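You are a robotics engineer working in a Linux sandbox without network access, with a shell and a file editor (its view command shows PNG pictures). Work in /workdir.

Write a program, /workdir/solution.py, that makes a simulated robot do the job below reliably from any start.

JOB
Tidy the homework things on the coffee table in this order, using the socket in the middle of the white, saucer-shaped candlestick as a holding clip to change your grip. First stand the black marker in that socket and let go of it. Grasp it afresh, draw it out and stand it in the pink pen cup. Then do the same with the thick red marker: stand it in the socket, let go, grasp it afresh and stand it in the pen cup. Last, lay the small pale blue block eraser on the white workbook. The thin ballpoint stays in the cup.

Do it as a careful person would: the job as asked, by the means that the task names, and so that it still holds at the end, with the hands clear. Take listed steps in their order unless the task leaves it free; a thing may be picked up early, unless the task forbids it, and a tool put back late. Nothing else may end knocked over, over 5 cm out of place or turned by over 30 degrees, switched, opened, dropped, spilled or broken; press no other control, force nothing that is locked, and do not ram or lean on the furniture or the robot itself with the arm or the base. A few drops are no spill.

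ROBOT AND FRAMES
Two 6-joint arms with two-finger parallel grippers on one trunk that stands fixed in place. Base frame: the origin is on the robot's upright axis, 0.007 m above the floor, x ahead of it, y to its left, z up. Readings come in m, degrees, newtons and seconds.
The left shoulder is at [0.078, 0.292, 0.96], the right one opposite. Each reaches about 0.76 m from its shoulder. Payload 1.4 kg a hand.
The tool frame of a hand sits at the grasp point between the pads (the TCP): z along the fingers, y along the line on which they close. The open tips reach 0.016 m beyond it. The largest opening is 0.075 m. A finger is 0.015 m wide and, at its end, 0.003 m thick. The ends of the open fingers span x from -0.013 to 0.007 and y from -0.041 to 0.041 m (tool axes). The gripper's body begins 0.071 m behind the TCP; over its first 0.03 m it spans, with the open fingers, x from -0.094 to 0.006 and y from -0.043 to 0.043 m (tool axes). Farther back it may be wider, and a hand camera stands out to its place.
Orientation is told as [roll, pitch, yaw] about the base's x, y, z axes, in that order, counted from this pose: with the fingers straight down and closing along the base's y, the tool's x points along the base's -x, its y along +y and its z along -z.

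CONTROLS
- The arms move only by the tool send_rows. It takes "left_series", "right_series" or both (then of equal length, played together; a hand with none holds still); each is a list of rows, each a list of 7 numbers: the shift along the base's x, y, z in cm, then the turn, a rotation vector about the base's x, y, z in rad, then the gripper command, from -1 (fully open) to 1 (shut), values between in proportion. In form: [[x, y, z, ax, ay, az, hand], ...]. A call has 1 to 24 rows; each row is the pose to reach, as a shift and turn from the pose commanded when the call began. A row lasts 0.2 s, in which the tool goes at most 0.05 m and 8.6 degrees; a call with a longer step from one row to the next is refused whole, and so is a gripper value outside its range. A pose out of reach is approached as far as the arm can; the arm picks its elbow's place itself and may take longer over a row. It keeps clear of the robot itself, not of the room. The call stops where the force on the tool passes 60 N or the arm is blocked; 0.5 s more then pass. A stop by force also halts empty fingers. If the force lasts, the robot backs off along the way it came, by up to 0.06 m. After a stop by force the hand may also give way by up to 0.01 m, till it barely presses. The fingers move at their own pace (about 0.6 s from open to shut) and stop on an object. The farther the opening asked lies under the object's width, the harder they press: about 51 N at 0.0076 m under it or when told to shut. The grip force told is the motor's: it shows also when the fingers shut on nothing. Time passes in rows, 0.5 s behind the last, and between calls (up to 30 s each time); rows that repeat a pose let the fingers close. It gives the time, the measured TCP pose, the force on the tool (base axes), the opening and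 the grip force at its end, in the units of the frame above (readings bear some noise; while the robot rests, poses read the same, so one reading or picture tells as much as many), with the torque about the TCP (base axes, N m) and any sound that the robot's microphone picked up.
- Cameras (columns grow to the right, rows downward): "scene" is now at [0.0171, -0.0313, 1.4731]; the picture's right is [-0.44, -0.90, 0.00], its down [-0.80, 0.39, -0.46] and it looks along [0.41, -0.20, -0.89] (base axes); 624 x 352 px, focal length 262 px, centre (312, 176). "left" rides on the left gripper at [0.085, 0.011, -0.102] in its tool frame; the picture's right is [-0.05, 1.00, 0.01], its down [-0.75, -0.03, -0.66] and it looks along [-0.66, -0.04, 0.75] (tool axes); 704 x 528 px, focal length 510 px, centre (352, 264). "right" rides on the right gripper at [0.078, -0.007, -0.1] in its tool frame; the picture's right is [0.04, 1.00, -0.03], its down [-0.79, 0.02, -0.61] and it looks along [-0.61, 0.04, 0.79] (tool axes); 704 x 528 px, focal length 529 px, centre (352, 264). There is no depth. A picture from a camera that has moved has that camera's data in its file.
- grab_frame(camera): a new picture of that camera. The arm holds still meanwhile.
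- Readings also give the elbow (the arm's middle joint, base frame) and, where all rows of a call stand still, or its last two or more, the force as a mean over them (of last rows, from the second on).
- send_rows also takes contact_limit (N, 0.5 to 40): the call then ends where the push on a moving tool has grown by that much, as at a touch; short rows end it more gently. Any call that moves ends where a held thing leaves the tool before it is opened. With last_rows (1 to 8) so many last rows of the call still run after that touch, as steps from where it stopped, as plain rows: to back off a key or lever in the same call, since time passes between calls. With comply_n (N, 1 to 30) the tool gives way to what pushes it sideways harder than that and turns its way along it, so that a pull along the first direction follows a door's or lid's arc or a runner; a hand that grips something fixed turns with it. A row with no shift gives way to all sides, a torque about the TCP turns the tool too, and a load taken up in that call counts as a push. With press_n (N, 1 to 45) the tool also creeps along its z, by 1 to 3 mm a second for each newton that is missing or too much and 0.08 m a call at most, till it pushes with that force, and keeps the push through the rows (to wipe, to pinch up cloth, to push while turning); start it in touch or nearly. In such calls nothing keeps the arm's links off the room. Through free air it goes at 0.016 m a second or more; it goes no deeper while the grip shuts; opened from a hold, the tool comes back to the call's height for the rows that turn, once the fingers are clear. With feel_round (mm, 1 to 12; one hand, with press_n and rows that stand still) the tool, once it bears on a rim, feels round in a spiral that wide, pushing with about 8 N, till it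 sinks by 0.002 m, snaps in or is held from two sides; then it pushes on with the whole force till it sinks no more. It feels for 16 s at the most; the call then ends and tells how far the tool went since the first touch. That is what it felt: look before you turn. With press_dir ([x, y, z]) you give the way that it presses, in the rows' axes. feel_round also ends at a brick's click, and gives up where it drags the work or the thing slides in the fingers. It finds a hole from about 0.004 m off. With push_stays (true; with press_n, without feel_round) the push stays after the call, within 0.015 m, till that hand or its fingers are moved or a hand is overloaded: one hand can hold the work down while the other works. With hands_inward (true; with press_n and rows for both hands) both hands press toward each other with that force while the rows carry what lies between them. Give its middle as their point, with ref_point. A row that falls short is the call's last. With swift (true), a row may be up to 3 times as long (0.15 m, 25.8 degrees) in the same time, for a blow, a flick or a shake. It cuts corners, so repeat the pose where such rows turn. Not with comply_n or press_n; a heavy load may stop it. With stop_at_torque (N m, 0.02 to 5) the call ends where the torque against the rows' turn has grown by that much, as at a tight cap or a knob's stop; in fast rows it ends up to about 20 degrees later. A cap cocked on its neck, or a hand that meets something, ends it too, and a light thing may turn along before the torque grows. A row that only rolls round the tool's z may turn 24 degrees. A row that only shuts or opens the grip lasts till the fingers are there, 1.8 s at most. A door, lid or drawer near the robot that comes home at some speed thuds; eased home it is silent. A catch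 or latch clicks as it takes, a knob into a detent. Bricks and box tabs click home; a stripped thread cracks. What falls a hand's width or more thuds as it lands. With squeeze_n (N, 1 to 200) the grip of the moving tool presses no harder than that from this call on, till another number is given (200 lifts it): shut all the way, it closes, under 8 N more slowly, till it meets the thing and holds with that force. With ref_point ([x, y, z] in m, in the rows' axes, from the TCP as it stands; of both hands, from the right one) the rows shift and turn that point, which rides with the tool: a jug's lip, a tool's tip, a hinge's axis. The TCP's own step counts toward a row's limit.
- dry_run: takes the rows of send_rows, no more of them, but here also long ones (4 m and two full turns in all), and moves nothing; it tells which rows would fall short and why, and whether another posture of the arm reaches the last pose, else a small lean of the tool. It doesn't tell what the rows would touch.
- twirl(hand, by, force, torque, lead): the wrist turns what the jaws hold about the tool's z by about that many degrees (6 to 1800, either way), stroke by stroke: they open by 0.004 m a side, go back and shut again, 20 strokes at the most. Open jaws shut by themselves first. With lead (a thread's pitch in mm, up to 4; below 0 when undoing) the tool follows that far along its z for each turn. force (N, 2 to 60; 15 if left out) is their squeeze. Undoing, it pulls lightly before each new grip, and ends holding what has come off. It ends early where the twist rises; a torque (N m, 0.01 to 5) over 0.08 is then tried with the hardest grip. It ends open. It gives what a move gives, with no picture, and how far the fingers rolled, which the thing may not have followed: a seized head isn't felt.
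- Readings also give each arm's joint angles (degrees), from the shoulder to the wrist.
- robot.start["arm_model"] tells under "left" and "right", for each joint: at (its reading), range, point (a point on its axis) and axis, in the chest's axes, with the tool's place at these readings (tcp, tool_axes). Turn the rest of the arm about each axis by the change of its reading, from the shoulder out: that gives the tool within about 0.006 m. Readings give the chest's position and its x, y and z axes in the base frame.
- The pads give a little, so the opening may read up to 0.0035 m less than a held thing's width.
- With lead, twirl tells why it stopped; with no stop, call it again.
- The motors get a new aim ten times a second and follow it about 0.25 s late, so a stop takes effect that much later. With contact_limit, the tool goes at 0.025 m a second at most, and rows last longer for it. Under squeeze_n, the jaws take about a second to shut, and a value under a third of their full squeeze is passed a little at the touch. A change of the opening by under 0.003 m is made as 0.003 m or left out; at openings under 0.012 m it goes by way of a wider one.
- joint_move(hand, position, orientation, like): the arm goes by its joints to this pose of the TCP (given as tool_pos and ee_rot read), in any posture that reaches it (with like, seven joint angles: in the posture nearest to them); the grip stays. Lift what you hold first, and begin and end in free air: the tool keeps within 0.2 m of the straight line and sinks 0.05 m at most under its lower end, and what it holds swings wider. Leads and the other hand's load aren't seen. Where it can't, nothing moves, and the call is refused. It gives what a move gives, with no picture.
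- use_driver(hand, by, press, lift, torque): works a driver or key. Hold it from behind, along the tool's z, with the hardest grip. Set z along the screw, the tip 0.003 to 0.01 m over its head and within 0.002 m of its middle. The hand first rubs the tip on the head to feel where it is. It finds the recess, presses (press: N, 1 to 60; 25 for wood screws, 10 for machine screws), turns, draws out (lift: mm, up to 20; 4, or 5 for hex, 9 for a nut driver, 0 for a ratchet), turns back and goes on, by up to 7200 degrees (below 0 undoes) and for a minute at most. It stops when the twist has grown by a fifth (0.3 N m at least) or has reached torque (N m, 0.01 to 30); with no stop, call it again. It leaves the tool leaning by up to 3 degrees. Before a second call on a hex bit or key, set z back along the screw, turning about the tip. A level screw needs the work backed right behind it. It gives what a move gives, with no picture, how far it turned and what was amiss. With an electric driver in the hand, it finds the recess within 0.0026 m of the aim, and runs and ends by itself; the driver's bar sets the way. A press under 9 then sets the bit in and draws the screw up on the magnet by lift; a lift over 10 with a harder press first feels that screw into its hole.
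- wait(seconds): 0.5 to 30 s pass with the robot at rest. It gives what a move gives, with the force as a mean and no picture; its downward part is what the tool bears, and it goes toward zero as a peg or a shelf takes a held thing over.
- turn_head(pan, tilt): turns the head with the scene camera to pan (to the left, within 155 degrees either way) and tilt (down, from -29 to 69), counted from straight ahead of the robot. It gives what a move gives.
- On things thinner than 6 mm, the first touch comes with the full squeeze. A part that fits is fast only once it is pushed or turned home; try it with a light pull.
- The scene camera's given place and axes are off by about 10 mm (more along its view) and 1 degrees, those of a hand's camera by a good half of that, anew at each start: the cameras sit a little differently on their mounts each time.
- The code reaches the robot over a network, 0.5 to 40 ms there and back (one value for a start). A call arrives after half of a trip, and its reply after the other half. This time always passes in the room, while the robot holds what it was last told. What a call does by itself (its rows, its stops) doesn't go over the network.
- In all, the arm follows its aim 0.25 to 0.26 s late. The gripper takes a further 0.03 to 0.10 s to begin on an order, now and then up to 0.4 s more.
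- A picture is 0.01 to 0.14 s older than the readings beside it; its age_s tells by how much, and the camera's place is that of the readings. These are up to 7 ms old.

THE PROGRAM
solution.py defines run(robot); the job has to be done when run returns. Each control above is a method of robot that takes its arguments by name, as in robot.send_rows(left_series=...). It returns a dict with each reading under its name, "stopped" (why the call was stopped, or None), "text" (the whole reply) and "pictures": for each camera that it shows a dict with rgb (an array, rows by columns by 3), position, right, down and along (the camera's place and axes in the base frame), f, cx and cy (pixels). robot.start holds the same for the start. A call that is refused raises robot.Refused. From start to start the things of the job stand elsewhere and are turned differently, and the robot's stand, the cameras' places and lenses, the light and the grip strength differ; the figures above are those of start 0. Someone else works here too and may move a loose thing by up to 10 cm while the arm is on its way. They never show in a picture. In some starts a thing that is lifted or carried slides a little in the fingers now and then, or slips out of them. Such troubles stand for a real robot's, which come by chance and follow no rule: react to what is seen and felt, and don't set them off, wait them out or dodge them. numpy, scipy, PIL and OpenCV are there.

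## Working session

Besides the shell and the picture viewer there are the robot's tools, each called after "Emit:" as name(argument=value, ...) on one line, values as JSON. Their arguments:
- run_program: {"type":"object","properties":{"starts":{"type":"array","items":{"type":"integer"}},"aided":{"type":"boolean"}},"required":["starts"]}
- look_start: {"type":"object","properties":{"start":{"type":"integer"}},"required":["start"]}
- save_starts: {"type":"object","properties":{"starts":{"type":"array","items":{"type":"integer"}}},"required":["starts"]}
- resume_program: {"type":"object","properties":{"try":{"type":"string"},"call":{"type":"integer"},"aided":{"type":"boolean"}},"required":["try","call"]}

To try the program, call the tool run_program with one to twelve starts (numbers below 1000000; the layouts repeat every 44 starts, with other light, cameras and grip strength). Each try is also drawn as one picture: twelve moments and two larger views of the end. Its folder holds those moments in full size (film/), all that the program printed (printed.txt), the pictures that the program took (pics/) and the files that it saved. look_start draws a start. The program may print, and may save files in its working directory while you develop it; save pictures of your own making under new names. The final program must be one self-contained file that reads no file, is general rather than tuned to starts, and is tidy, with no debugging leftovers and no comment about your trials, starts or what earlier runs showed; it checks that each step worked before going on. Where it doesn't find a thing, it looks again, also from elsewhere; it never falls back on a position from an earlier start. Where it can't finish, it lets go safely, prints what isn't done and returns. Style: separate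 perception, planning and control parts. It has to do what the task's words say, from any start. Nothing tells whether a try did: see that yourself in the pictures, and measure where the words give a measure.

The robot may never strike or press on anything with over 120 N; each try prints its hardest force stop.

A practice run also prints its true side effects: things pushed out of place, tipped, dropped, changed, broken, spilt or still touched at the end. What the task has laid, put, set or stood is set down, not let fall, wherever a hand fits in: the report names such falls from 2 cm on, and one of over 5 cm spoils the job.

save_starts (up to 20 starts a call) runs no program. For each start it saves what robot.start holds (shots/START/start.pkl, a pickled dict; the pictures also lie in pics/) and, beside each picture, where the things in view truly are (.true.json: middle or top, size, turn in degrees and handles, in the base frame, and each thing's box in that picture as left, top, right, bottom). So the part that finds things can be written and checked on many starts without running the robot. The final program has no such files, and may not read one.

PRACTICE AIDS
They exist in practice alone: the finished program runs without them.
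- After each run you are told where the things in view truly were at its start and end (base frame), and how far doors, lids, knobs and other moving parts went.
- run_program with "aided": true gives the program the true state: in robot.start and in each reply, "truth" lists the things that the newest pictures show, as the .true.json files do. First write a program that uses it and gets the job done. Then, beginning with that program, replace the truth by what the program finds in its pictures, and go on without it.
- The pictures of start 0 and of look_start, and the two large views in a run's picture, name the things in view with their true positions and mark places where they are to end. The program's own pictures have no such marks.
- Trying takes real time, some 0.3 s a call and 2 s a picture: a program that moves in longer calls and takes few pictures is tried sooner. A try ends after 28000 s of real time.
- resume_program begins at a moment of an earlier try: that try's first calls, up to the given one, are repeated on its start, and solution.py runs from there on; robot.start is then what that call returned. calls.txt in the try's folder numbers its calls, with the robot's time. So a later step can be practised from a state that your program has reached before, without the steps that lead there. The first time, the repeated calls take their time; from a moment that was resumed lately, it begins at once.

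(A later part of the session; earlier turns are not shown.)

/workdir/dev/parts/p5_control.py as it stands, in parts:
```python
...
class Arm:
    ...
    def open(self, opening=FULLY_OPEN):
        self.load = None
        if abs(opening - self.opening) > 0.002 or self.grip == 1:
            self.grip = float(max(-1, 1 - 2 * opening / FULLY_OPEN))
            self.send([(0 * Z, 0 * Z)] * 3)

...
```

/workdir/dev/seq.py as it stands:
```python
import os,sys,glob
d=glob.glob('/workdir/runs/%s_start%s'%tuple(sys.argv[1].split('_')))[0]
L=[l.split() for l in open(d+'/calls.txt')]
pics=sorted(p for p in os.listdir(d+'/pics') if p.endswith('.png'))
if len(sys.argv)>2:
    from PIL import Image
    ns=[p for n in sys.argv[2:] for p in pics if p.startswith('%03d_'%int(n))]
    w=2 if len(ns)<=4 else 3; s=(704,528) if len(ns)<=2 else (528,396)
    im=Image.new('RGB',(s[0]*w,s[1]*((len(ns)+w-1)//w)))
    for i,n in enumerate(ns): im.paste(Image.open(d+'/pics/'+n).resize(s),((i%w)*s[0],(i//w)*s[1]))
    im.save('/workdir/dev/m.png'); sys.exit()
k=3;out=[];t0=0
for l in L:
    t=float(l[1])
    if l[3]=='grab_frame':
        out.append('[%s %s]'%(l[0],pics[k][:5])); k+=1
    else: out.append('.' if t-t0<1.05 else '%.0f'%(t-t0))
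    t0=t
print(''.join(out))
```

View /workdir/dev/m.png

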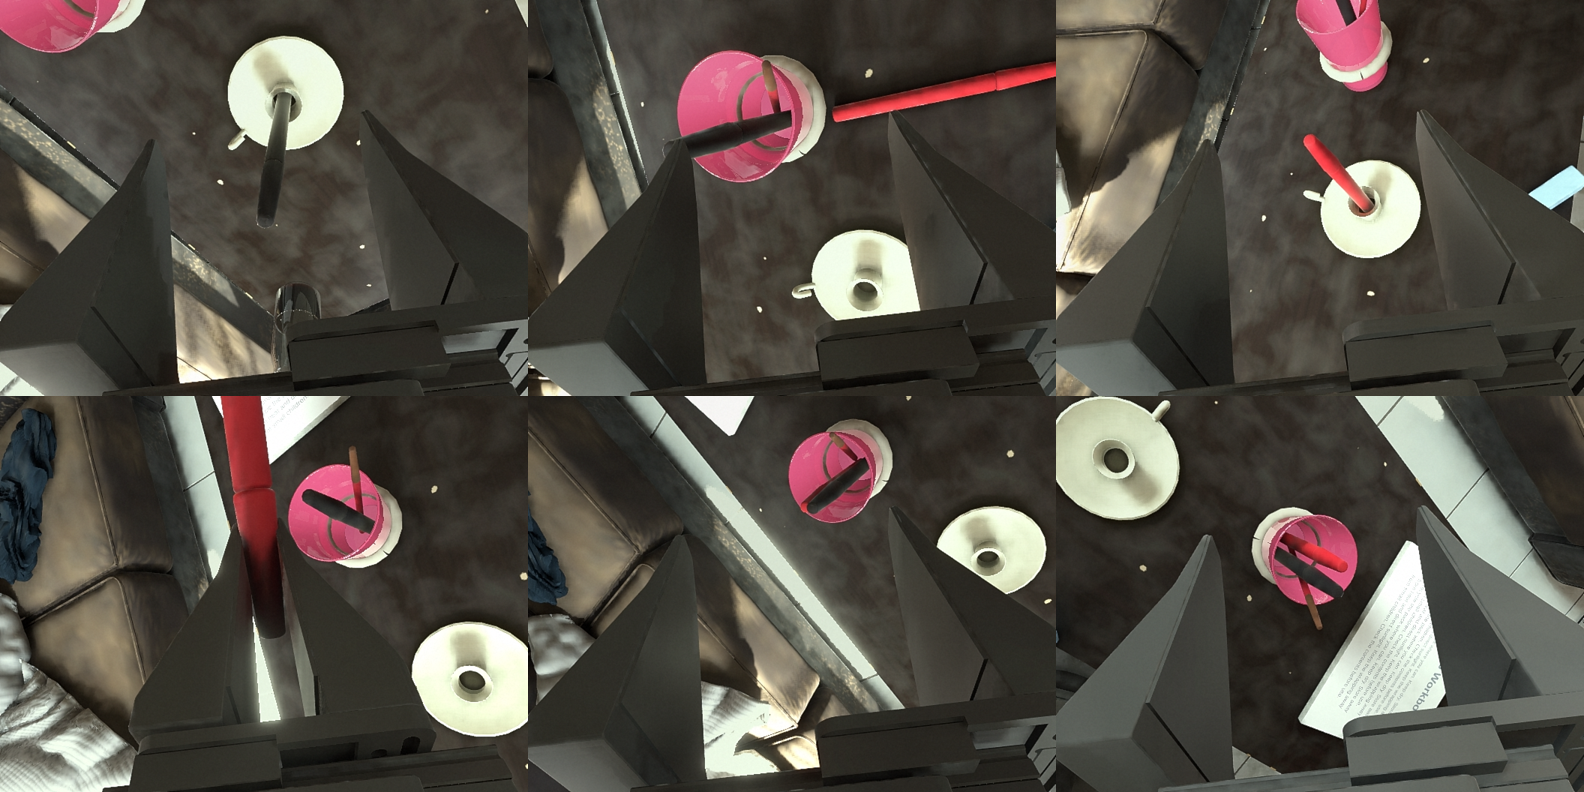

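Emit:
run_program(starts=[3301,3306,3311,3316,3321,3326,3331,3336,3341])

```text
start 3301: the program ran to its end; ended at 657 s after 374 calls; force stops 0; side effects: none; picture: runs/033_start3301/film.png
truly, at the start (base frame, m): marker middle [0.292, -0.146, 0.448], turned -84.0 degrees; white candlestick top [0.416, 0.093, 0.446], turned 16.0 degrees; marker middle [0.277, -0.124, 0.448], turned -84.0 degrees; eraser middle [0.321, 0.049, 0.453], turned -20.0 degrees; workbook middle [0.541, -0.413, 0.448], turned 17.0 degrees; ballpoint pen middle [0.43, -0.046, 0.527], turned -11.0 degrees; pen cup middle [0.427, -0.066, 0.503], turned -11.0 degrees; enamel candlestick middle [0.428, 0.097, 0.458], turned 16.0 degrees; coffee table middle [0.436, -0.04, 0.221], turned -86.0 degrees; glass middle [0.565, 0.357, 0.506], turned -84.0 degrees
truly, at the end (base frame, m): marker middle [0.454, -0.078, 0.551], turned 106.0 degrees; white candlestick top [0.416, 0.091, 0.446], turned 17.0 degrees; marker middle [0.42, -0.062, 0.537], turned -16.0 degrees; eraser middle [0.546, -0.412, 0.467], turned -93.0 degrees; workbook middle [0.541, -0.413, 0.448], turned 17.0 degrees

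start 3306: the program ran to its end; ended at 519 s after 302 calls; force stops 0; side effects: none; picture: runs/033_start3306/film.png
truly, at the start (base frame, m): marker middle [0.316, -0.034, 0.455], turned -90.0 degrees; white candlestick top [0.472, 0.246, 0.453], turned 0.0 degrees; marker middle [0.311, 0.036, 0.455], turned -90.0 degrees; eraser middle [0.385, 0.084, 0.461], turned -72.0 degrees; workbook middle [0.577, -0.269, 0.455], turned 173.0 degrees; ballpoint pen middle [0.518, 0.095, 0.534], turned -40.0 degrees; pen cup middle [0.506, 0.079, 0.51], turned -39.0 degrees; enamel candlestick middle [0.484, 0.246, 0.465], turned 0.0 degrees; coffee table middle [0.48, 0.106, 0.223], turned -91.0 degrees
truly, at the end (base frame, m): marker middle [0.525, 0.064, 0.554], turned 60.0 degrees; white candlestick top [0.471, 0.247, 0.453], turned 0.0 degrees; marker middle [0.491, 0.085, 0.544], turned 165.0 degrees; eraser middle [0.579, -0.267, 0.475], turned -117.0 degrees; workbook middle [0.577, -0.269, 0.455], turned 173.0 degrees; round speaker pairing button middle [0.181, -0.813, 0.476], slid to -0.0 (shut 0.0, open 0.002)
truly, parts that move: round speaker pairing button slides from 0 (shut) to 2 (open) mm: -0 at the start, -0 to -0 on the way, -0 at the end

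start 3311: the program ran to its end; ended at 490 s after 307 calls; force stops 0; side effects: none; picture: runs/033_start3311/film.png
truly, at the start (base frame, m): marker middle [0.287, 0.138, 0.457], turned -86.0 degrees; white candlestick top [0.415, 0.381, 0.454], turned 4.0 degrees; marker middle [0.273, 0.16, 0.457], turned -86.0 degrees; eraser middle [0.35, 0.259, 0.463], turned 112.0 degrees; workbook middle [0.47, -0.067, 0.456], turned -172.0 degrees; ballpoint pen middle [0.467, 0.225, 0.536], turned -86.0 degrees; pen cup middle [0.448, 0.223, 0.512], turned -86.0 degrees; enamel candlestick middle [0.428, 0.382, 0.467], turned 4.0 degrees; coffee table middle [0.434, 0.242, 0.229], turned -87.0 degrees
truly, at the end (base frame, m): marker middle [0.449, 0.234, 0.561], turned 135.0 degrees; white candlestick top [0.418, 0.38, 0.454], turned 5.0 degrees; marker middle [0.446, 0.213, 0.546], turned -129.0 degrees; eraser middle [0.471, -0.068, 0.477], turned 59.0 degrees; workbook middle [0.471, -0.068, 0.456], turned -172.0 degrees; enamel candlestick middle [0.43, 0.381, 0.467], turned 5.0 degrees; glass middle [0.573, 0.637, 0.514], turned -86.0 degrees
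Trying again: the black marker did not go down to the bottom of the cup.

start 3316: the program ran to its end; ended at 815 s after 515 calls; force stops 0; side effects: none; picture: runs/033_start3316/film.png
truly, at the start (base frame, m): marker middle [0.417, -0.069, 0.426], turned -90.0 degrees; white candlestick top [0.562, 0.157, 0.424], turned 0.0 degrees; marker middle [0.413, -0.093, 0.426], turned -90.0 degrees; eraser middle [0.407, 0.115, 0.431], turned 87.0 degrees; workbook middle [0.614, -0.288, 0.425], turned -171.0 degrees; ballpoint pen middle [0.563, -0.002, 0.505], turned 43.0 degrees; pen cup middle [0.577, -0.016, 0.481], turned 44.0 degrees; enamel candlestick middle [0.574, 0.157, 0.436], turned 0.0 degrees; coffee table middle [0.568, 0.017, 0.206], turned -92.0 degrees
truly, at the end (base frame, m): marker middle [0.559, -0.039, 0.529], turned 102.0 degrees; white candlestick top [0.561, 0.159, 0.424], turned -1.0 degrees; eraser middle [0.589, -0.294, 0.445], turned 98.0 degrees; workbook middle [0.614, -0.288, 0.425], turned -171.0 degrees
Trying again: the eraser is not seen where it was.

start 3321: the program ran to its end; ended at 644 s after 398 calls; force stops 0; side effects: none; picture: runs/033_start3321/film.png
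truly, at the start (base frame, m): marker middle [0.269, 0.027, 0.419], turned -96.0 degrees; white candlestick top [0.433, 0.235, 0.416], turned -6.0 degrees; pen cup top [0.436, 0.074, 0.415], turned -96.0 degrees; marker middle [0.263, 0.002, 0.419], turned -96.0 degrees; eraser middle [0.309, 0.122, 0.425], turned -30.0 degrees; workbook middle [0.383, -0.23, 0.418], turned 80.0 degrees; ballpoint pen middle [0.455, 0.072, 0.498], turned -97.0 degrees; pen cup middle [0.436, 0.074, 0.474], turned -96.0 degrees; enamel candlestick middle [0.446, 0.234, 0.428], turned -6.0 degrees; glass middle [0.625, 0.439, 0.476], turned -96.0 degrees; coffee table middle [0.426, 0.095, 0.202], turned -98.0 degrees
truly, at the end (base frame, m): marker middle [0.435, 0.061, 0.523], turned 171.0 degrees; white candlestick top [0.429, 0.236, 0.416], turned -6.0 degrees; marker middle [0.435, 0.086, 0.508], turned 157.0 degrees; eraser middle [0.38, -0.231, 0.439], turned 50.0 degrees; workbook middle [0.383, -0.23, 0.418], turned 80.0 degrees

start 3326: the program ran to its end; ended at 555 s after 315 calls; force stops 0; side effects: none; picture: runs/033_start3326/film.png
truly, at the start (base frame, m): marker middle [0.378, -0.056, 0.421], turned -93.0 degrees; white candlestick top [0.53, 0.162, 0.419], turned -3.0 degrees; marker middle [0.373, -0.08, 0.421], turned -93.0 degrees; eraser middle [0.333, 0.033, 0.428], turned 154.0 degrees; workbook middle [0.595, -0.336, 0.421], turned -95.0 degrees; ballpoint pen middle [0.541, -0.015, 0.501], turned 76.0 degrees; pen cup middle [0.561, -0.018, 0.477], turned 77.0 degrees; enamel candlestick middle [0.543, 0.161, 0.431], turned -3.0 degrees; coffee table middle [0.531, 0.022, 0.204], turned -95.0 degrees
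truly, at the end (base frame, m): marker middle [0.555, 0.011, 0.524], turned 131.0 degrees; white candlestick top [0.533, 0.161, 0.419], turned -3.0 degrees; marker middle [0.554, -0.011, 0.51], turned 112.0 degrees; eraser middle [0.6, -0.337, 0.442], turned 95.0 degrees; workbook middle [0.595, -0.336, 0.421], turned -95.0 degrees
Trying again: the eraser is not seen where it was.

start 3331: the program ran to its end; ended at 639 s after 389 calls; force stops 0; side effects: none; picture: runs/033_start3331/film.png
truly, at the start (base frame, m): marker middle [0.357, -0.104, 0.435], turned -92.0 degrees; white candlestick top [0.511, 0.12, 0.433], turned -2.0 degrees; marker middle [0.346, -0.081, 0.435], turned -92.0 degrees; eraser middle [0.411, 0.057, 0.441], turned -69.0 degrees; workbook middle [0.513, -0.368, 0.435], turned 157.0 degrees; ballpoint pen middle [0.536, -0.059, 0.514], turned -121.0 degrees; pen cup middle [0.519, -0.05, 0.49], turned -120.0 degrees; enamel candlestick middle [0.523, 0.12, 0.445], turned -2.0 degrees; coffee table middle [0.513, -0.02, 0.211], turned -94.0 degrees
truly, at the end (base frame, m): marker middle [0.496, -0.042, 0.533], turned 133.0 degrees; white candlestick top [0.511, 0.122, 0.433], turned -1.0 degrees; marker middle [0.524, -0.04, 0.524], turned 124.0 degrees; eraser middle [0.513, -0.367, 0.455], turned -133.0 degrees; workbook middle [0.513, -0.368, 0.435], turned 157.0 degrees

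start 3336: the program ran to its end; ended at 528 s after 326 calls; force stops 0; side effects: none; picture: runs/033_start3336/film.png
truly, at the start (base frame, m): marker middle [0.323, 0.104, 0.44], turned -87.0 degrees; white candlestick top [0.455, 0.343, 0.437], turned 3.0 degrees; marker middle [0.31, 0.126, 0.44], turned -87.0 degrees; eraser middle [0.332, 0.169, 0.445], turned 97.0 degrees; workbook middle [0.554, -0.105, 0.439], turned 4.0 degrees; ballpoint pen middle [0.504, 0.186, 0.519], turned -87.0 degrees; enamel candlestick middle [0.468, 0.344, 0.45], turned 3.0 degrees; pen cup middle [0.485, 0.185, 0.495], turned -87.0 degrees; coffee table middle [0.471, 0.204, 0.213], turned -88.0 degrees; glass middle [0.616, 0.593, 0.497], turned -87.0 degrees
truly, at the end (base frame, m): marker middle [0.481, 0.196, 0.544], turned 5.0 degrees; white candlestick top [0.455, 0.343, 0.437], turned 4.0 degrees; marker middle [0.491, 0.159, 0.528], turned -77.0 degrees; eraser middle [0.558, -0.105, 0.459], turned -47.0 degrees; workbook middle [0.554, -0.105, 0.439], turned 4.0 degrees

start 3341: the program ran to its end; ended at 686 s after 425 calls; force stops 0; side effects: none; picture: runs/033_start3341/film.png
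truly, at the start (base frame, m): marker middle [0.46, -0.066, 0.448], turned -87.0 degrees; marker middle [0.452, 0.003, 0.448], turned -87.0 degrees; eraser middle [0.46, 0.078, 0.453], turned 103.0 degrees; workbook middle [0.654, -0.264, 0.447], turned 146.0 degrees; ballpoint pen middle [0.612, 0.03, 0.527], turned 139.0 degrees; pen cup middle [0.624, 0.045, 0.503], turned 140.0 degrees; enamel candlestick middle [0.613, 0.22, 0.457], turned 3.0 degrees; coffee table middle [0.616, 0.08, 0.219], turned -89.0 degrees
truly, at the end (base frame, m): marker middle [0.613, 0.048, 0.552], turned 110.0 degrees; white candlestick top [0.587, 0.227, 0.445], turned 2.0 degrees; pen cup top [0.625, 0.045, 0.444], turned 140.0 degrees; marker middle [0.641, 0.023, 0.537], turned -125.0 degrees; eraser middle [0.633, -0.248, 0.467], turned 97.0 degrees; workbook middle [0.655, -0.265, 0.447], turned 147.0 degrees
Trying again: the red marker is not seen where it was.
```

```bash
cd /workdir/dev && cat > sheet.py <<'E'
# per run: the second picture after each long series of moves (a marker set down and let go)
import os,sys
from PIL import Image, ImageDraw
rows=[]
for run in sys.argv[1:]:
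    d='/workdir/runs/%s_start%s'%tuple(run.split('_'))
    L=[l.split() for l in open(d+'/calls.txt')]
    pics=sorted(p for p in os.listdir(d+'/pics') if p.endswith('.png'))[3:]
    idx=[int(l[0]) for l in L if l[3]=='grab_frame']
    sel=[pics[k+1] for k in range(1,len(idx)-1) if idx[k]-idx[k-1]>=19]
    rows.append((run,d,sel[-6:]+[pics[-1]]))
W,H=264,198
im=Image.new('RGB',(W*max(len(r[2]) for r in rows),H*len(rows)));D=ImageDraw.Draw(im)
for j,(run,d,sel) in enumerate(rows):
    for i,p in enumerate(sel):
        im.paste(Image.open(d+'/pics/'+p).resize((W,H),Image.LANCZOS),(i*W,j*H));D.text((i*W+2,j*H+2),run+' '+p[:3],fill='yellow')
im.save('/workdir/dev/m.png')
E
python3 sheet.py 033_3301 033_3306 033_3311 033_3316 033_3321; python3 seq.py 033_3311;  python3 seq.py 033_3316
```

```text
5341[5 007_s]3[7 009_l]3[9 012_l]4[11 014_l]64[14 018_l]3[16 021_l]4[18 023_l]6[20 026_l]4[22 028_l]3[24 031_l]5[26 033_l]4[28 036_l]3[30 038_l]4[32 041_l]4[34 043_l]8[36 046_l]21111.....[47 059_l]21263[53 066_l]2[55 068_l]2[57 071_l]3[59 073_l]31[62 077_l]51[65 080_l]51.......1....1.2234[86 105_l]3[88 107_l]4[90 109_l]5[92 112_l]3[94 114_l]5[96 116_l]12113111123[108 130_l]211...............45[129 154_l]3[131 156_l]3[133 158_l]3[135 160_l]211...............12112[159 186_l]3[161 189_l]7[163 191_l]7.[166 195_l]11111....[176 205_l]31262[182 212_l]2[184 214_l]2[186 216_l]3[188 219_l]31[191 222_l]41[194 225_l]5111.....1......2222[215 248_l]4[217 250_l]3[219 252_l]2[221 254_l]2[223 256_l]6[225 259_l]212141511262[238 273_l]2111...................12113[267 303_l]4[269 306_l]85[272 309_l]6[274 311_l]6[276 314_l]21111...2125[289 327_s]21.......1224[303 341_l]4[305 343_l]62
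451[4 005_s]4[6 007_l]3[8 010_l]4[10 012_l]5[12 015_l]3[14 017_l]4[16 020_l]6[18 023_l]4[20 025_l]655[24 031_r]3[26 033_r]4[28 036_r]4[30 038_r]53[33 042_r]3[35 045_r]7[37 048_r]4[39 050_r]3[41 053_r]4[43 055_r]4[45 058_r]7253[50 065_l]21111....[60 076_l]21263[66 084_l]2[68 086_l]3[70 089_l]4[72 091_l]31[75 095_l]51[78 098_l]51.....21[88 109_l]111.....2211[101 124_l]111.....21[112 136_l]111.....2211[125 150_l]11.....2211[137 163_l]111......1.1...2222[157 185_l]4[159 187_l]4[161 189_l]5[163 192_l]4[165 194_l]2[167 196_l]3[169 198_l]62[172 202_l]12113111124[184 215_l][185 216_s]111..................1214[211 243_l]3[213 245_l]745.[218 251_r]8[220 253_r]11111.....[231 265_r]312211........2224[250 285_r]6.62[255 291_l]11111.....[266 302_l]31262[272 309_l]2[274 311_l]4[276 313_l]3[278 315_l]31[281 319_l]51[284 322_l]51......21[295 333_l]111......21[307 346_l]111......21[319 358_l]11......2211[332 372_l]111......2211[346 386_l]111......11......2224[368 409_l]4[370 411_l]3[372 414_l]3[374 416_l]3[376 418_l]82[379 421_l]12113111123[391 434_l][392 435_s]111...................1215[419 463_l]2[421 465_l]8352[426 470_r]625[430 475_l]7[432 477_l]21111...312411........1215152[462 508_r]625.[467 513_l]6.62[472 519_r]63[475 522_r]55.[479 526_l]6.63[484 532_r]11111...3125[497 545_s]21.......1225.[512 560_r]3[514 562_r]5
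```

View /workdir/dev/m.png

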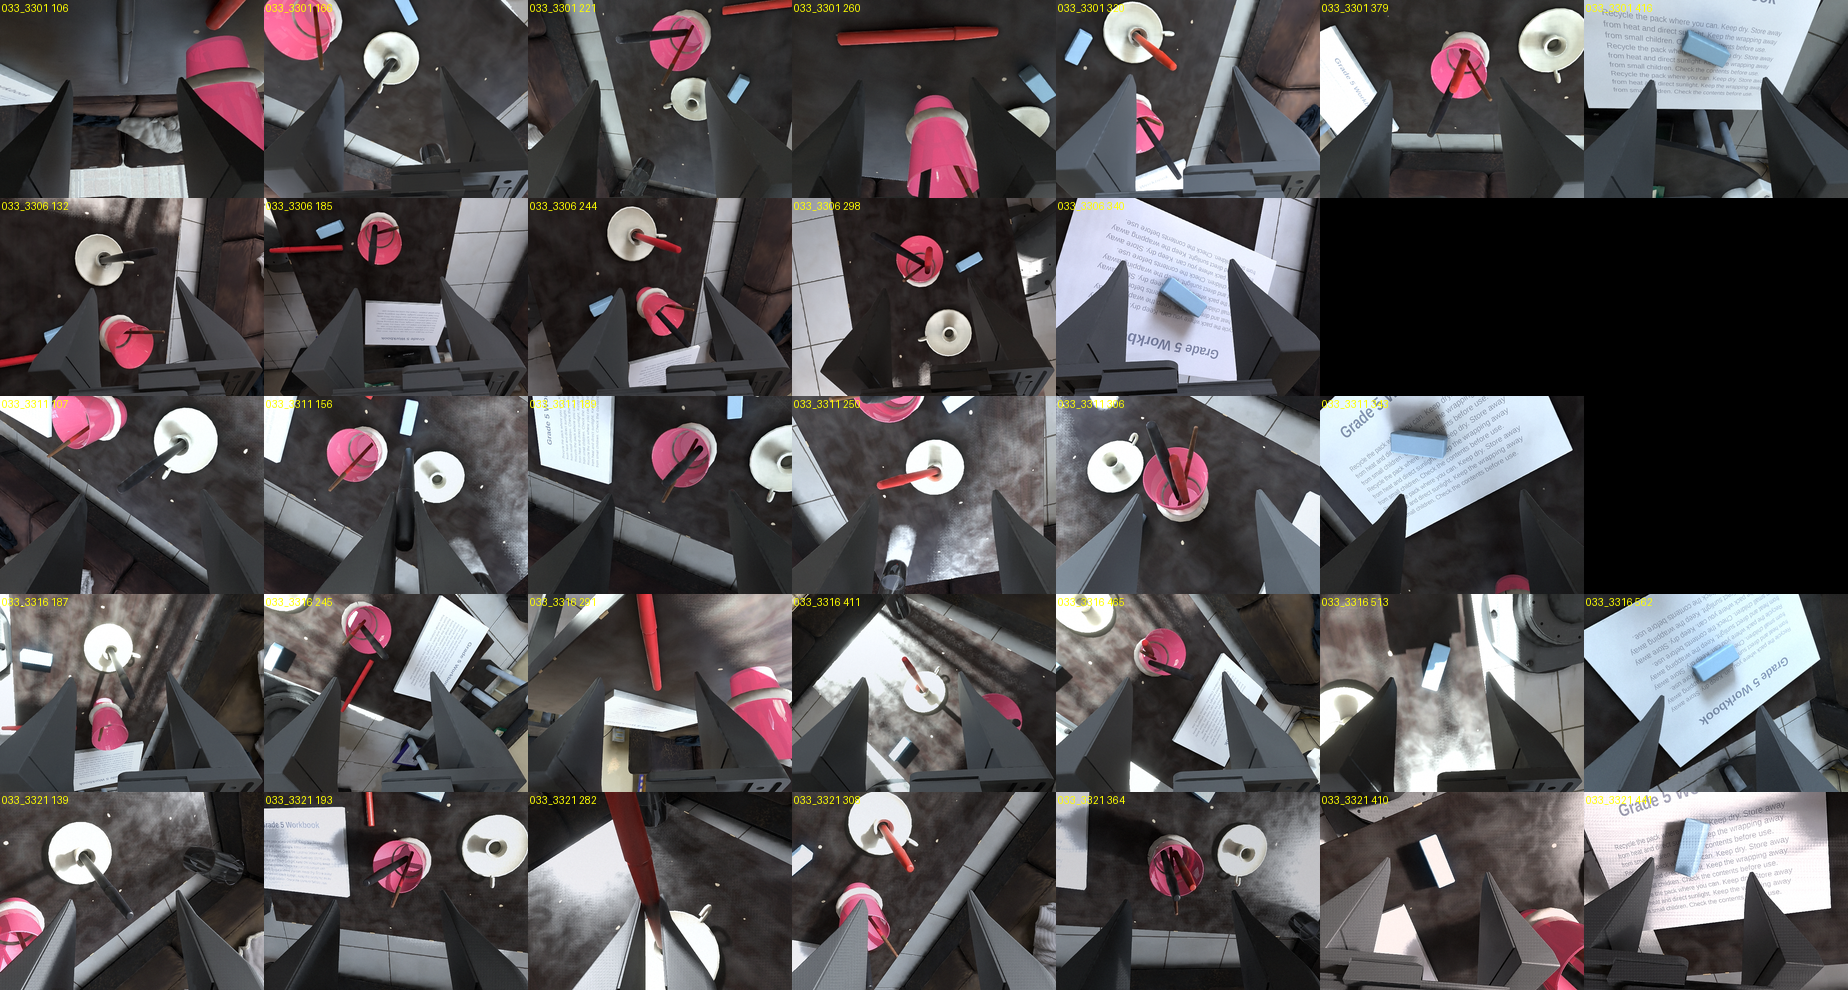

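```bash
cd /workdir/dev && python3 seq.py 033_3316 91 98 163 322 386 463
```

```text
(no output)
```

View /workdir/dev/m.png

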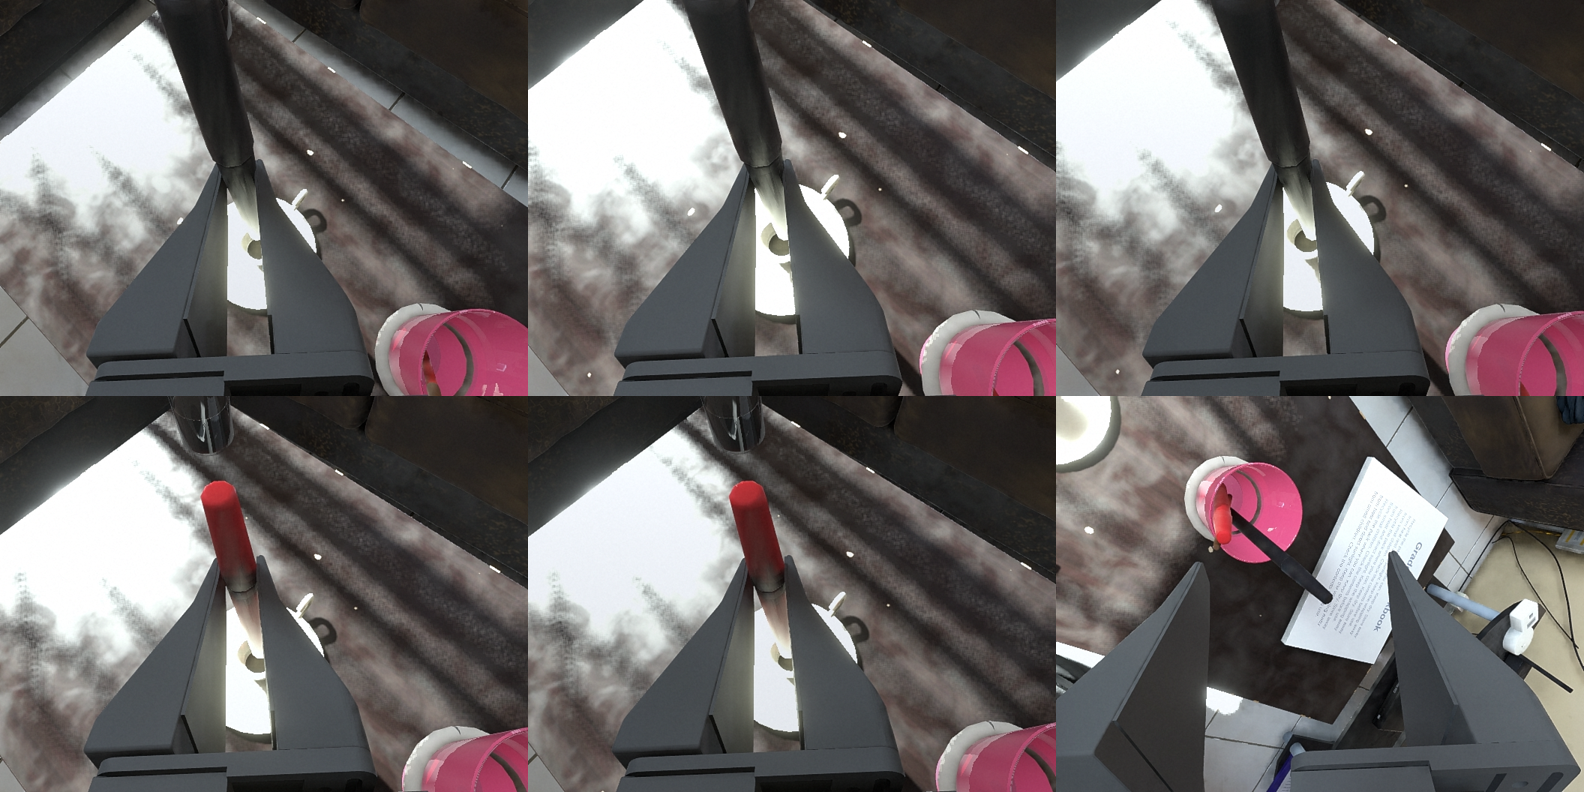

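```bash
cd /workdir/dev && python3 sheet.py 033_3326 033_3331 033_3336 033_3341; python3 -c "
rest=[2,3,4,7,8,9,12,13,14,17,18,19,20,22,23,24,25,27,28,29,30,32,33,34,35,37,38,39,40,42,43]
print([44*(80+i)+l for i,l in enumerate(rest)])"
```

```text
[3522, 3567, 3612, 3659, 3704, 3749, 3796, 3841, 3886, 3933, 3978, 4023, 4068, 4114, 4159, 4204, 4249, 4295, 4340, 4385, 4430, 4476, 4521, 4566, 4611, 4657, 4702, 4747, 4792, 4838, 4883]
```

View /workdir/dev/m.png

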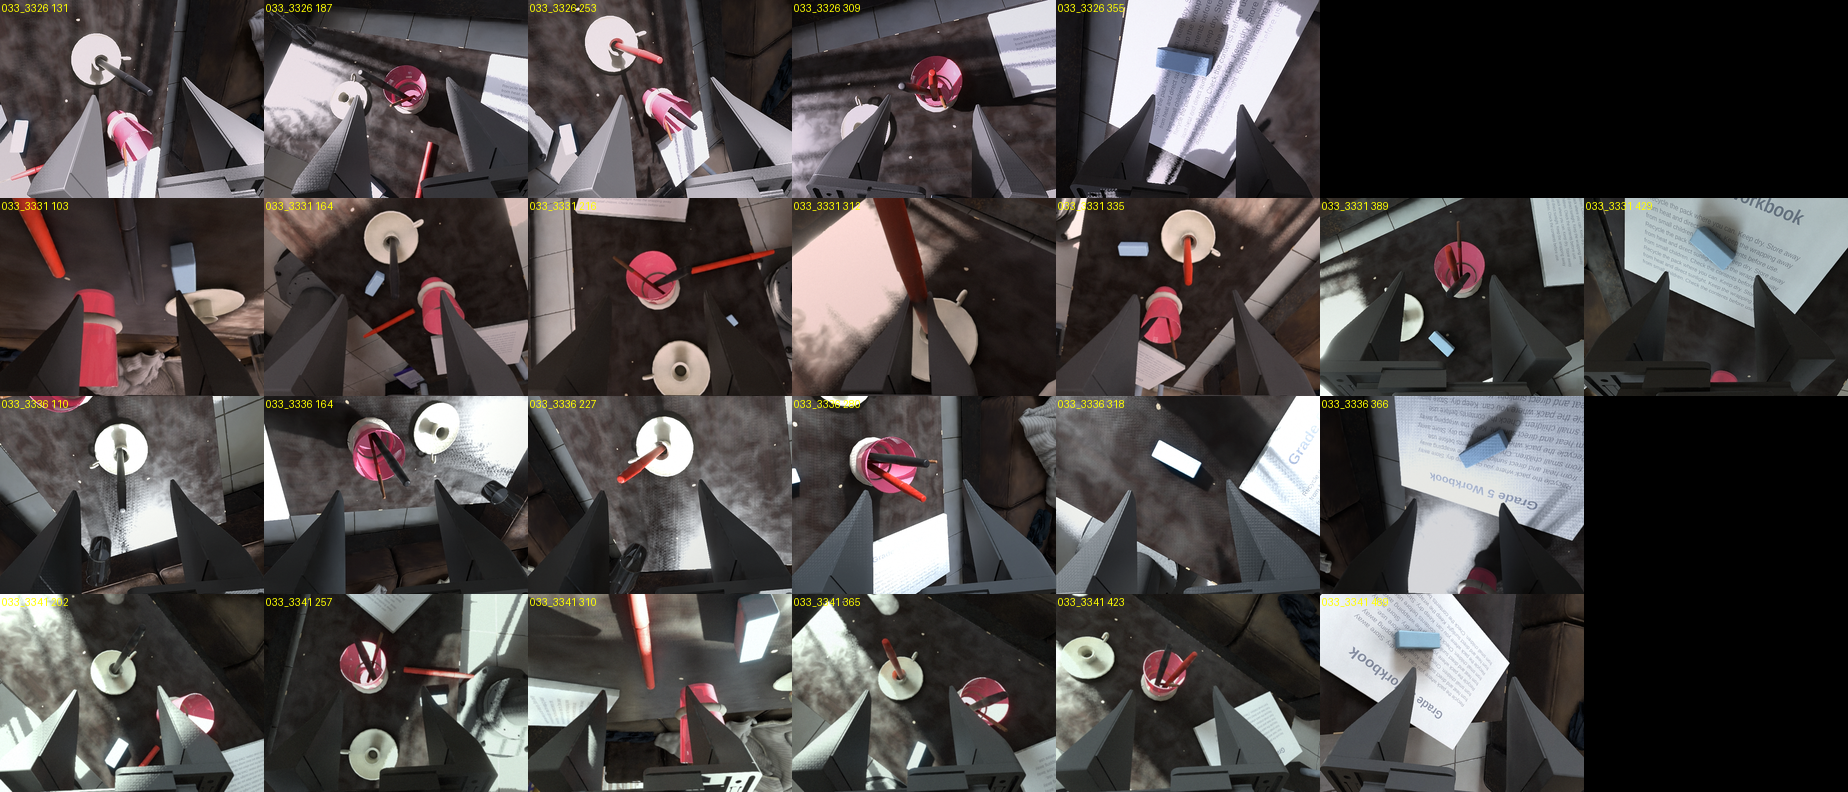

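Emit:
run_program(starts=[3522,3567,3612,3659,3704,3749,3796,3841])

```text
start 3522: the program ran to its end; ended at 646 s after 398 calls; force stops 0; side effects: none; picture: runs/034_start3522/film.png
truly, at the start (base frame, m): marker middle [0.399, -0.133, 0.461], turned -92.0 degrees; white candlestick top [0.563, 0.141, 0.459], turned -2.0 degrees; marker middle [0.396, -0.063, 0.461], turned -92.0 degrees; eraser middle [0.424, 0.029, 0.467], turned 142.0 degrees; workbook middle [0.615, -0.333, 0.46], turned 170.0 degrees; ballpoint pen middle [0.601, -0.042, 0.54], turned -75.0 degrees; pen cup middle [0.582, -0.048, 0.516], turned -74.0 degrees; enamel candlestick middle [0.576, 0.14, 0.471], turned -2.0 degrees; coffee table middle [0.567, 0.001, 0.231], turned -93.0 degrees
truly, at the end (base frame, m): marker middle [0.581, -0.036, 0.565], turned 158.0 degrees; white candlestick top [0.564, 0.144, 0.459], turned -1.0 degrees; pen cup top [0.582, -0.048, 0.457], turned -74.0 degrees; marker middle [0.589, -0.057, 0.55], turned 133.0 degrees; eraser middle [0.621, -0.334, 0.481], turned 79.0 degrees; workbook middle [0.615, -0.333, 0.46], turned 170.0 degrees
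Trying again: the black marker is not seen where it was.

start 3567: the program ran to its end; ended at 511 s after 311 calls; force stops 0; side effects: none; picture: runs/034_start3567/film.png
truly, at the start (base frame, m): marker middle [0.298, -0.235, 0.438], turned -94.0 degrees; white candlestick top [0.48, -0.031, 0.436], turned 114.0 degrees; marker middle [0.287, -0.211, 0.438], turned -94.0 degrees; eraser middle [0.341, -0.133, 0.444], turned -115.0 degrees; workbook middle [0.402, -0.484, 0.438], turned -14.0 degrees; pen cup middle [0.48, -0.154, 0.494], turned -137.0 degrees; enamel candlestick middle [0.475, -0.019, 0.448], turned 114.0 degrees; ballpoint pen middle [0.494, -0.168, 0.518], turned -138.0 degrees; coffee table middle [0.456, -0.155, 0.215], turned -95.0 degrees
truly, at the end (base frame, m): marker middle [0.491, -0.181, 0.541], turned 47.0 degrees; white candlestick top [0.482, -0.029, 0.436], turned 114.0 degrees; marker middle [0.492, -0.151, 0.528], turned 43.0 degrees; eraser middle [0.403, -0.485, 0.458], turned 177.0 degrees; workbook middle [0.402, -0.484, 0.438], turned -14.0 degrees
Trying again: the black marker is not seen where it was.

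start 3612: the program ran to its end; ended at 547 s after 312 calls; force stops 0; side effects: none; picture: runs/034_start3612/film.png
truly, at the start (base frame, m): marker middle [0.386, -0.055, 0.431], turned -87.0 degrees; white candlestick top [0.517, 0.179, 0.429], turned 3.0 degrees; marker middle [0.383, -0.079, 0.431], turned -87.0 degrees; eraser middle [0.348, 0.008, 0.438], turned 151.0 degrees; workbook middle [0.561, -0.257, 0.431], turned 170.0 degrees; ballpoint pen middle [0.564, 0.022, 0.51], turned -88.0 degrees; pen cup middle [0.545, 0.02, 0.486], turned -87.0 degrees; enamel candlestick middle [0.529, 0.179, 0.441], turned 3.0 degrees; coffee table middle [0.532, 0.039, 0.212], turned -89.0 degrees; glass middle [0.676, 0.415, 0.489], turned -87.0 degrees
truly, at the end (base frame, m): marker middle [0.521, 0.035, 0.533], turned -59.0 degrees; white candlestick top [0.52, 0.18, 0.429], turned 3.0 degrees; marker middle [0.544, 0.01, 0.52], turned 51.0 degrees; eraser middle [0.562, -0.256, 0.452], turned 99.0 degrees; workbook middle [0.561, -0.257, 0.431], turned 170.0 degrees

start 3659: the program ran to its end; ended at 832 s after 465 calls; force stops 0; side effects: none; picture: runs/034_start3659/film.png
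truly, at the start (base frame, m): marker middle [0.247, -0.076, 0.418], turned -92.0 degrees; white candlestick top [0.393, 0.144, 0.416], turned -2.0 degrees; marker middle [0.243, -0.101, 0.418], turned -92.0 degrees; workbook middle [0.424, -0.359, 0.418], turned -8.0 degrees; ballpoint pen middle [0.425, -0.032, 0.498], turned -83.0 degrees; pen cup middle [0.406, -0.035, 0.474], turned -82.0 degrees; enamel candlestick middle [0.406, 0.144, 0.428], turned -2.0 degrees; coffee table middle [0.397, 0.004, 0.203], turned -93.0 degrees; glass middle [0.567, 0.361, 0.476], turned -92.0 degrees
truly, at the end (base frame, m): marker middle [0.415, -0.006, 0.522], turned 55.0 degrees; white candlestick top [0.393, 0.145, 0.416], turned -2.0 degrees; marker middle [0.404, -0.044, 0.507], turned -173.0 degrees; eraser middle [0.424, -0.356, 0.438], turned 142.0 degrees; workbook middle [0.424, -0.358, 0.418], turned -8.0 degrees
Trying again: the black marker is not seen where it was.

start 3704: the program ran to its end; ended at 598 s after 343 calls; force stops 0; side effects: none; picture: runs/034_start3704/film.png
truly, at the start (base frame, m): marker middle [0.413, -0.077, 0.427], turned -89.0 degrees; white candlestick top [0.549, 0.15, 0.424], turned 1.0 degrees; marker middle [0.41, -0.102, 0.427], turned -89.0 degrees; eraser middle [0.426, 0.057, 0.433], turned -45.0 degrees; workbook middle [0.566, -0.33, 0.426], turned 39.0 degrees; ballpoint pen middle [0.597, -0.031, 0.506], turned -89.0 degrees; pen cup middle [0.577, -0.032, 0.482], turned -88.0 degrees; enamel candlestick middle [0.561, 0.15, 0.437], turned 1.0 degrees; coffee table middle [0.559, 0.01, 0.211], turned -91.0 degrees
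truly, at the end (base frame, m): marker middle [0.582, -0.045, 0.531], turned 133.0 degrees; white candlestick top [0.553, 0.146, 0.424], turned -1.0 degrees; marker middle [0.576, -0.019, 0.516], turned 118.0 degrees; eraser middle [0.572, -0.331, 0.447], turned -91.0 degrees; workbook middle [0.568, -0.33, 0.426], turned 39.0 degrees

start 3749: the program ran to its end; ended at 544 s after 306 calls; force stops 0; side effects: none; picture: runs/034_start3749/film.png
truly, at the start (base frame, m): marker middle [0.342, -0.01, 0.452], turned -84.0 degrees; white candlestick top [0.462, 0.235, 0.449], turned 6.0 degrees; marker middle [0.327, 0.011, 0.452], turned -84.0 degrees; eraser middle [0.333, 0.092, 0.457], turned -158.0 degrees; workbook middle [0.562, -0.246, 0.451], turned 161.0 degrees; ballpoint pen middle [0.519, 0.082, 0.531], turned -84.0 degrees; pen cup middle [0.499, 0.079, 0.507], turned -84.0 degrees; enamel candlestick middle [0.474, 0.237, 0.461], turned 6.0 degrees; coffee table middle [0.485, 0.097, 0.225], turned -85.0 degrees; glass middle [0.61, 0.494, 0.509], turned -84.0 degrees
truly, at the end (base frame, m): marker middle [0.489, 0.05, 0.555], turned -93.0 degrees; white candlestick top [0.462, 0.236, 0.449], turned 6.0 degrees; marker middle [0.498, 0.088, 0.541], turned -173.0 degrees; eraser middle [0.56, -0.247, 0.471], turned 131.0 degrees; workbook middle [0.562, -0.246, 0.451], turned 161.0 degrees
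Trying again: the black marker is not seen where it was.

start 3796: the program ran to its end; ended at 692 s after 371 calls; force stops 0; side effects: none; picture: runs/034_start3796/film.png
truly, at the start (base frame, m): marker middle [0.332, -0.032, 0.43], turned -84.0 degrees; white candlestick top [0.45, 0.21, 0.428], turned 6.0 degrees; marker middle [0.331, -0.056, 0.43], turned -84.0 degrees; eraser middle [0.27, 0.144, 0.436], turned 57.0 degrees; workbook middle [0.587, -0.269, 0.43], turned -15.0 degrees; enamel candlestick middle [0.463, 0.211, 0.44], turned 6.0 degrees; ballpoint pen middle [0.455, 0.041, 0.509], turned 72.0 degrees; pen cup middle [0.474, 0.036, 0.485], turned 73.0 degrees; glass middle [0.597, 0.458, 0.488], turned -84.0 degrees; coffee table middle [0.473, 0.071, 0.209], turned -85.0 degrees
truly, at the end (base frame, m): marker middle [0.472, 0.047, 0.534], turned 177.0 degrees; white candlestick top [0.45, 0.21, 0.428], turned 6.0 degrees; marker middle [0.468, 0.024, 0.519], turned 19.0 degrees; eraser middle [0.594, -0.269, 0.45], turned -65.0 degrees; workbook middle [0.587, -0.269, 0.43], turned -15.0 degrees
Trying again: the eraser is not seen where it was.

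start 3841: the program ran to its end; ended at 746 s after 412 calls; force stops 0; side effects: none; picture: runs/034_start3841/film.png
truly, at the start (base frame, m): marker middle [0.562, 0.018, 0.449], turned 87.0 degrees; white candlestick top [0.381, -0.23, 0.447], turned -132.0 degrees; marker middle [0.563, -0.052, 0.449], turned 87.0 degrees; eraser middle [0.574, -0.199, 0.454], turned 5.0 degrees; workbook middle [0.381, 0.268, 0.448], turned 6.0 degrees; ballpoint pen middle [0.376, -0.093, 0.528], turned 127.0 degrees; enamel candlestick middle [0.372, -0.24, 0.459], turned -132.0 degrees; pen cup middle [0.391, -0.08, 0.504], turned 128.0 degrees; coffee table middle [0.389, -0.112, 0.217], turned 85.0 degrees
truly, at the end (base frame, m): marker middle [0.372, -0.057, 0.552], turned -173.0 degrees; white candlestick top [0.381, -0.23, 0.447], turned -132.0 degrees; marker middle [0.396, -0.09, 0.538], turned 17.0 degrees; eraser middle [0.381, 0.266, 0.468], turned 76.0 degrees; workbook middle [0.381, 0.268, 0.448], turned 6.0 degrees
truly, parts that move: soundbar volume up button slides from 0 (shut) to 2 (open) mm: -0 at the start, -0 to -0 on the way, -0 at the end
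```

```bash
cd /workdir/dev && md5sum ../solution.py && ls ../runs | tail -3 && python3 sheet.py 034_3522 034_3567 034_3612 034_3659 034_3704 034_3749 034_3796 034_3841
```

```text
9ec49e480adb0468171b1209b9853e93  ../solution.py
034_start3749
034_start3796
034_start3841
```

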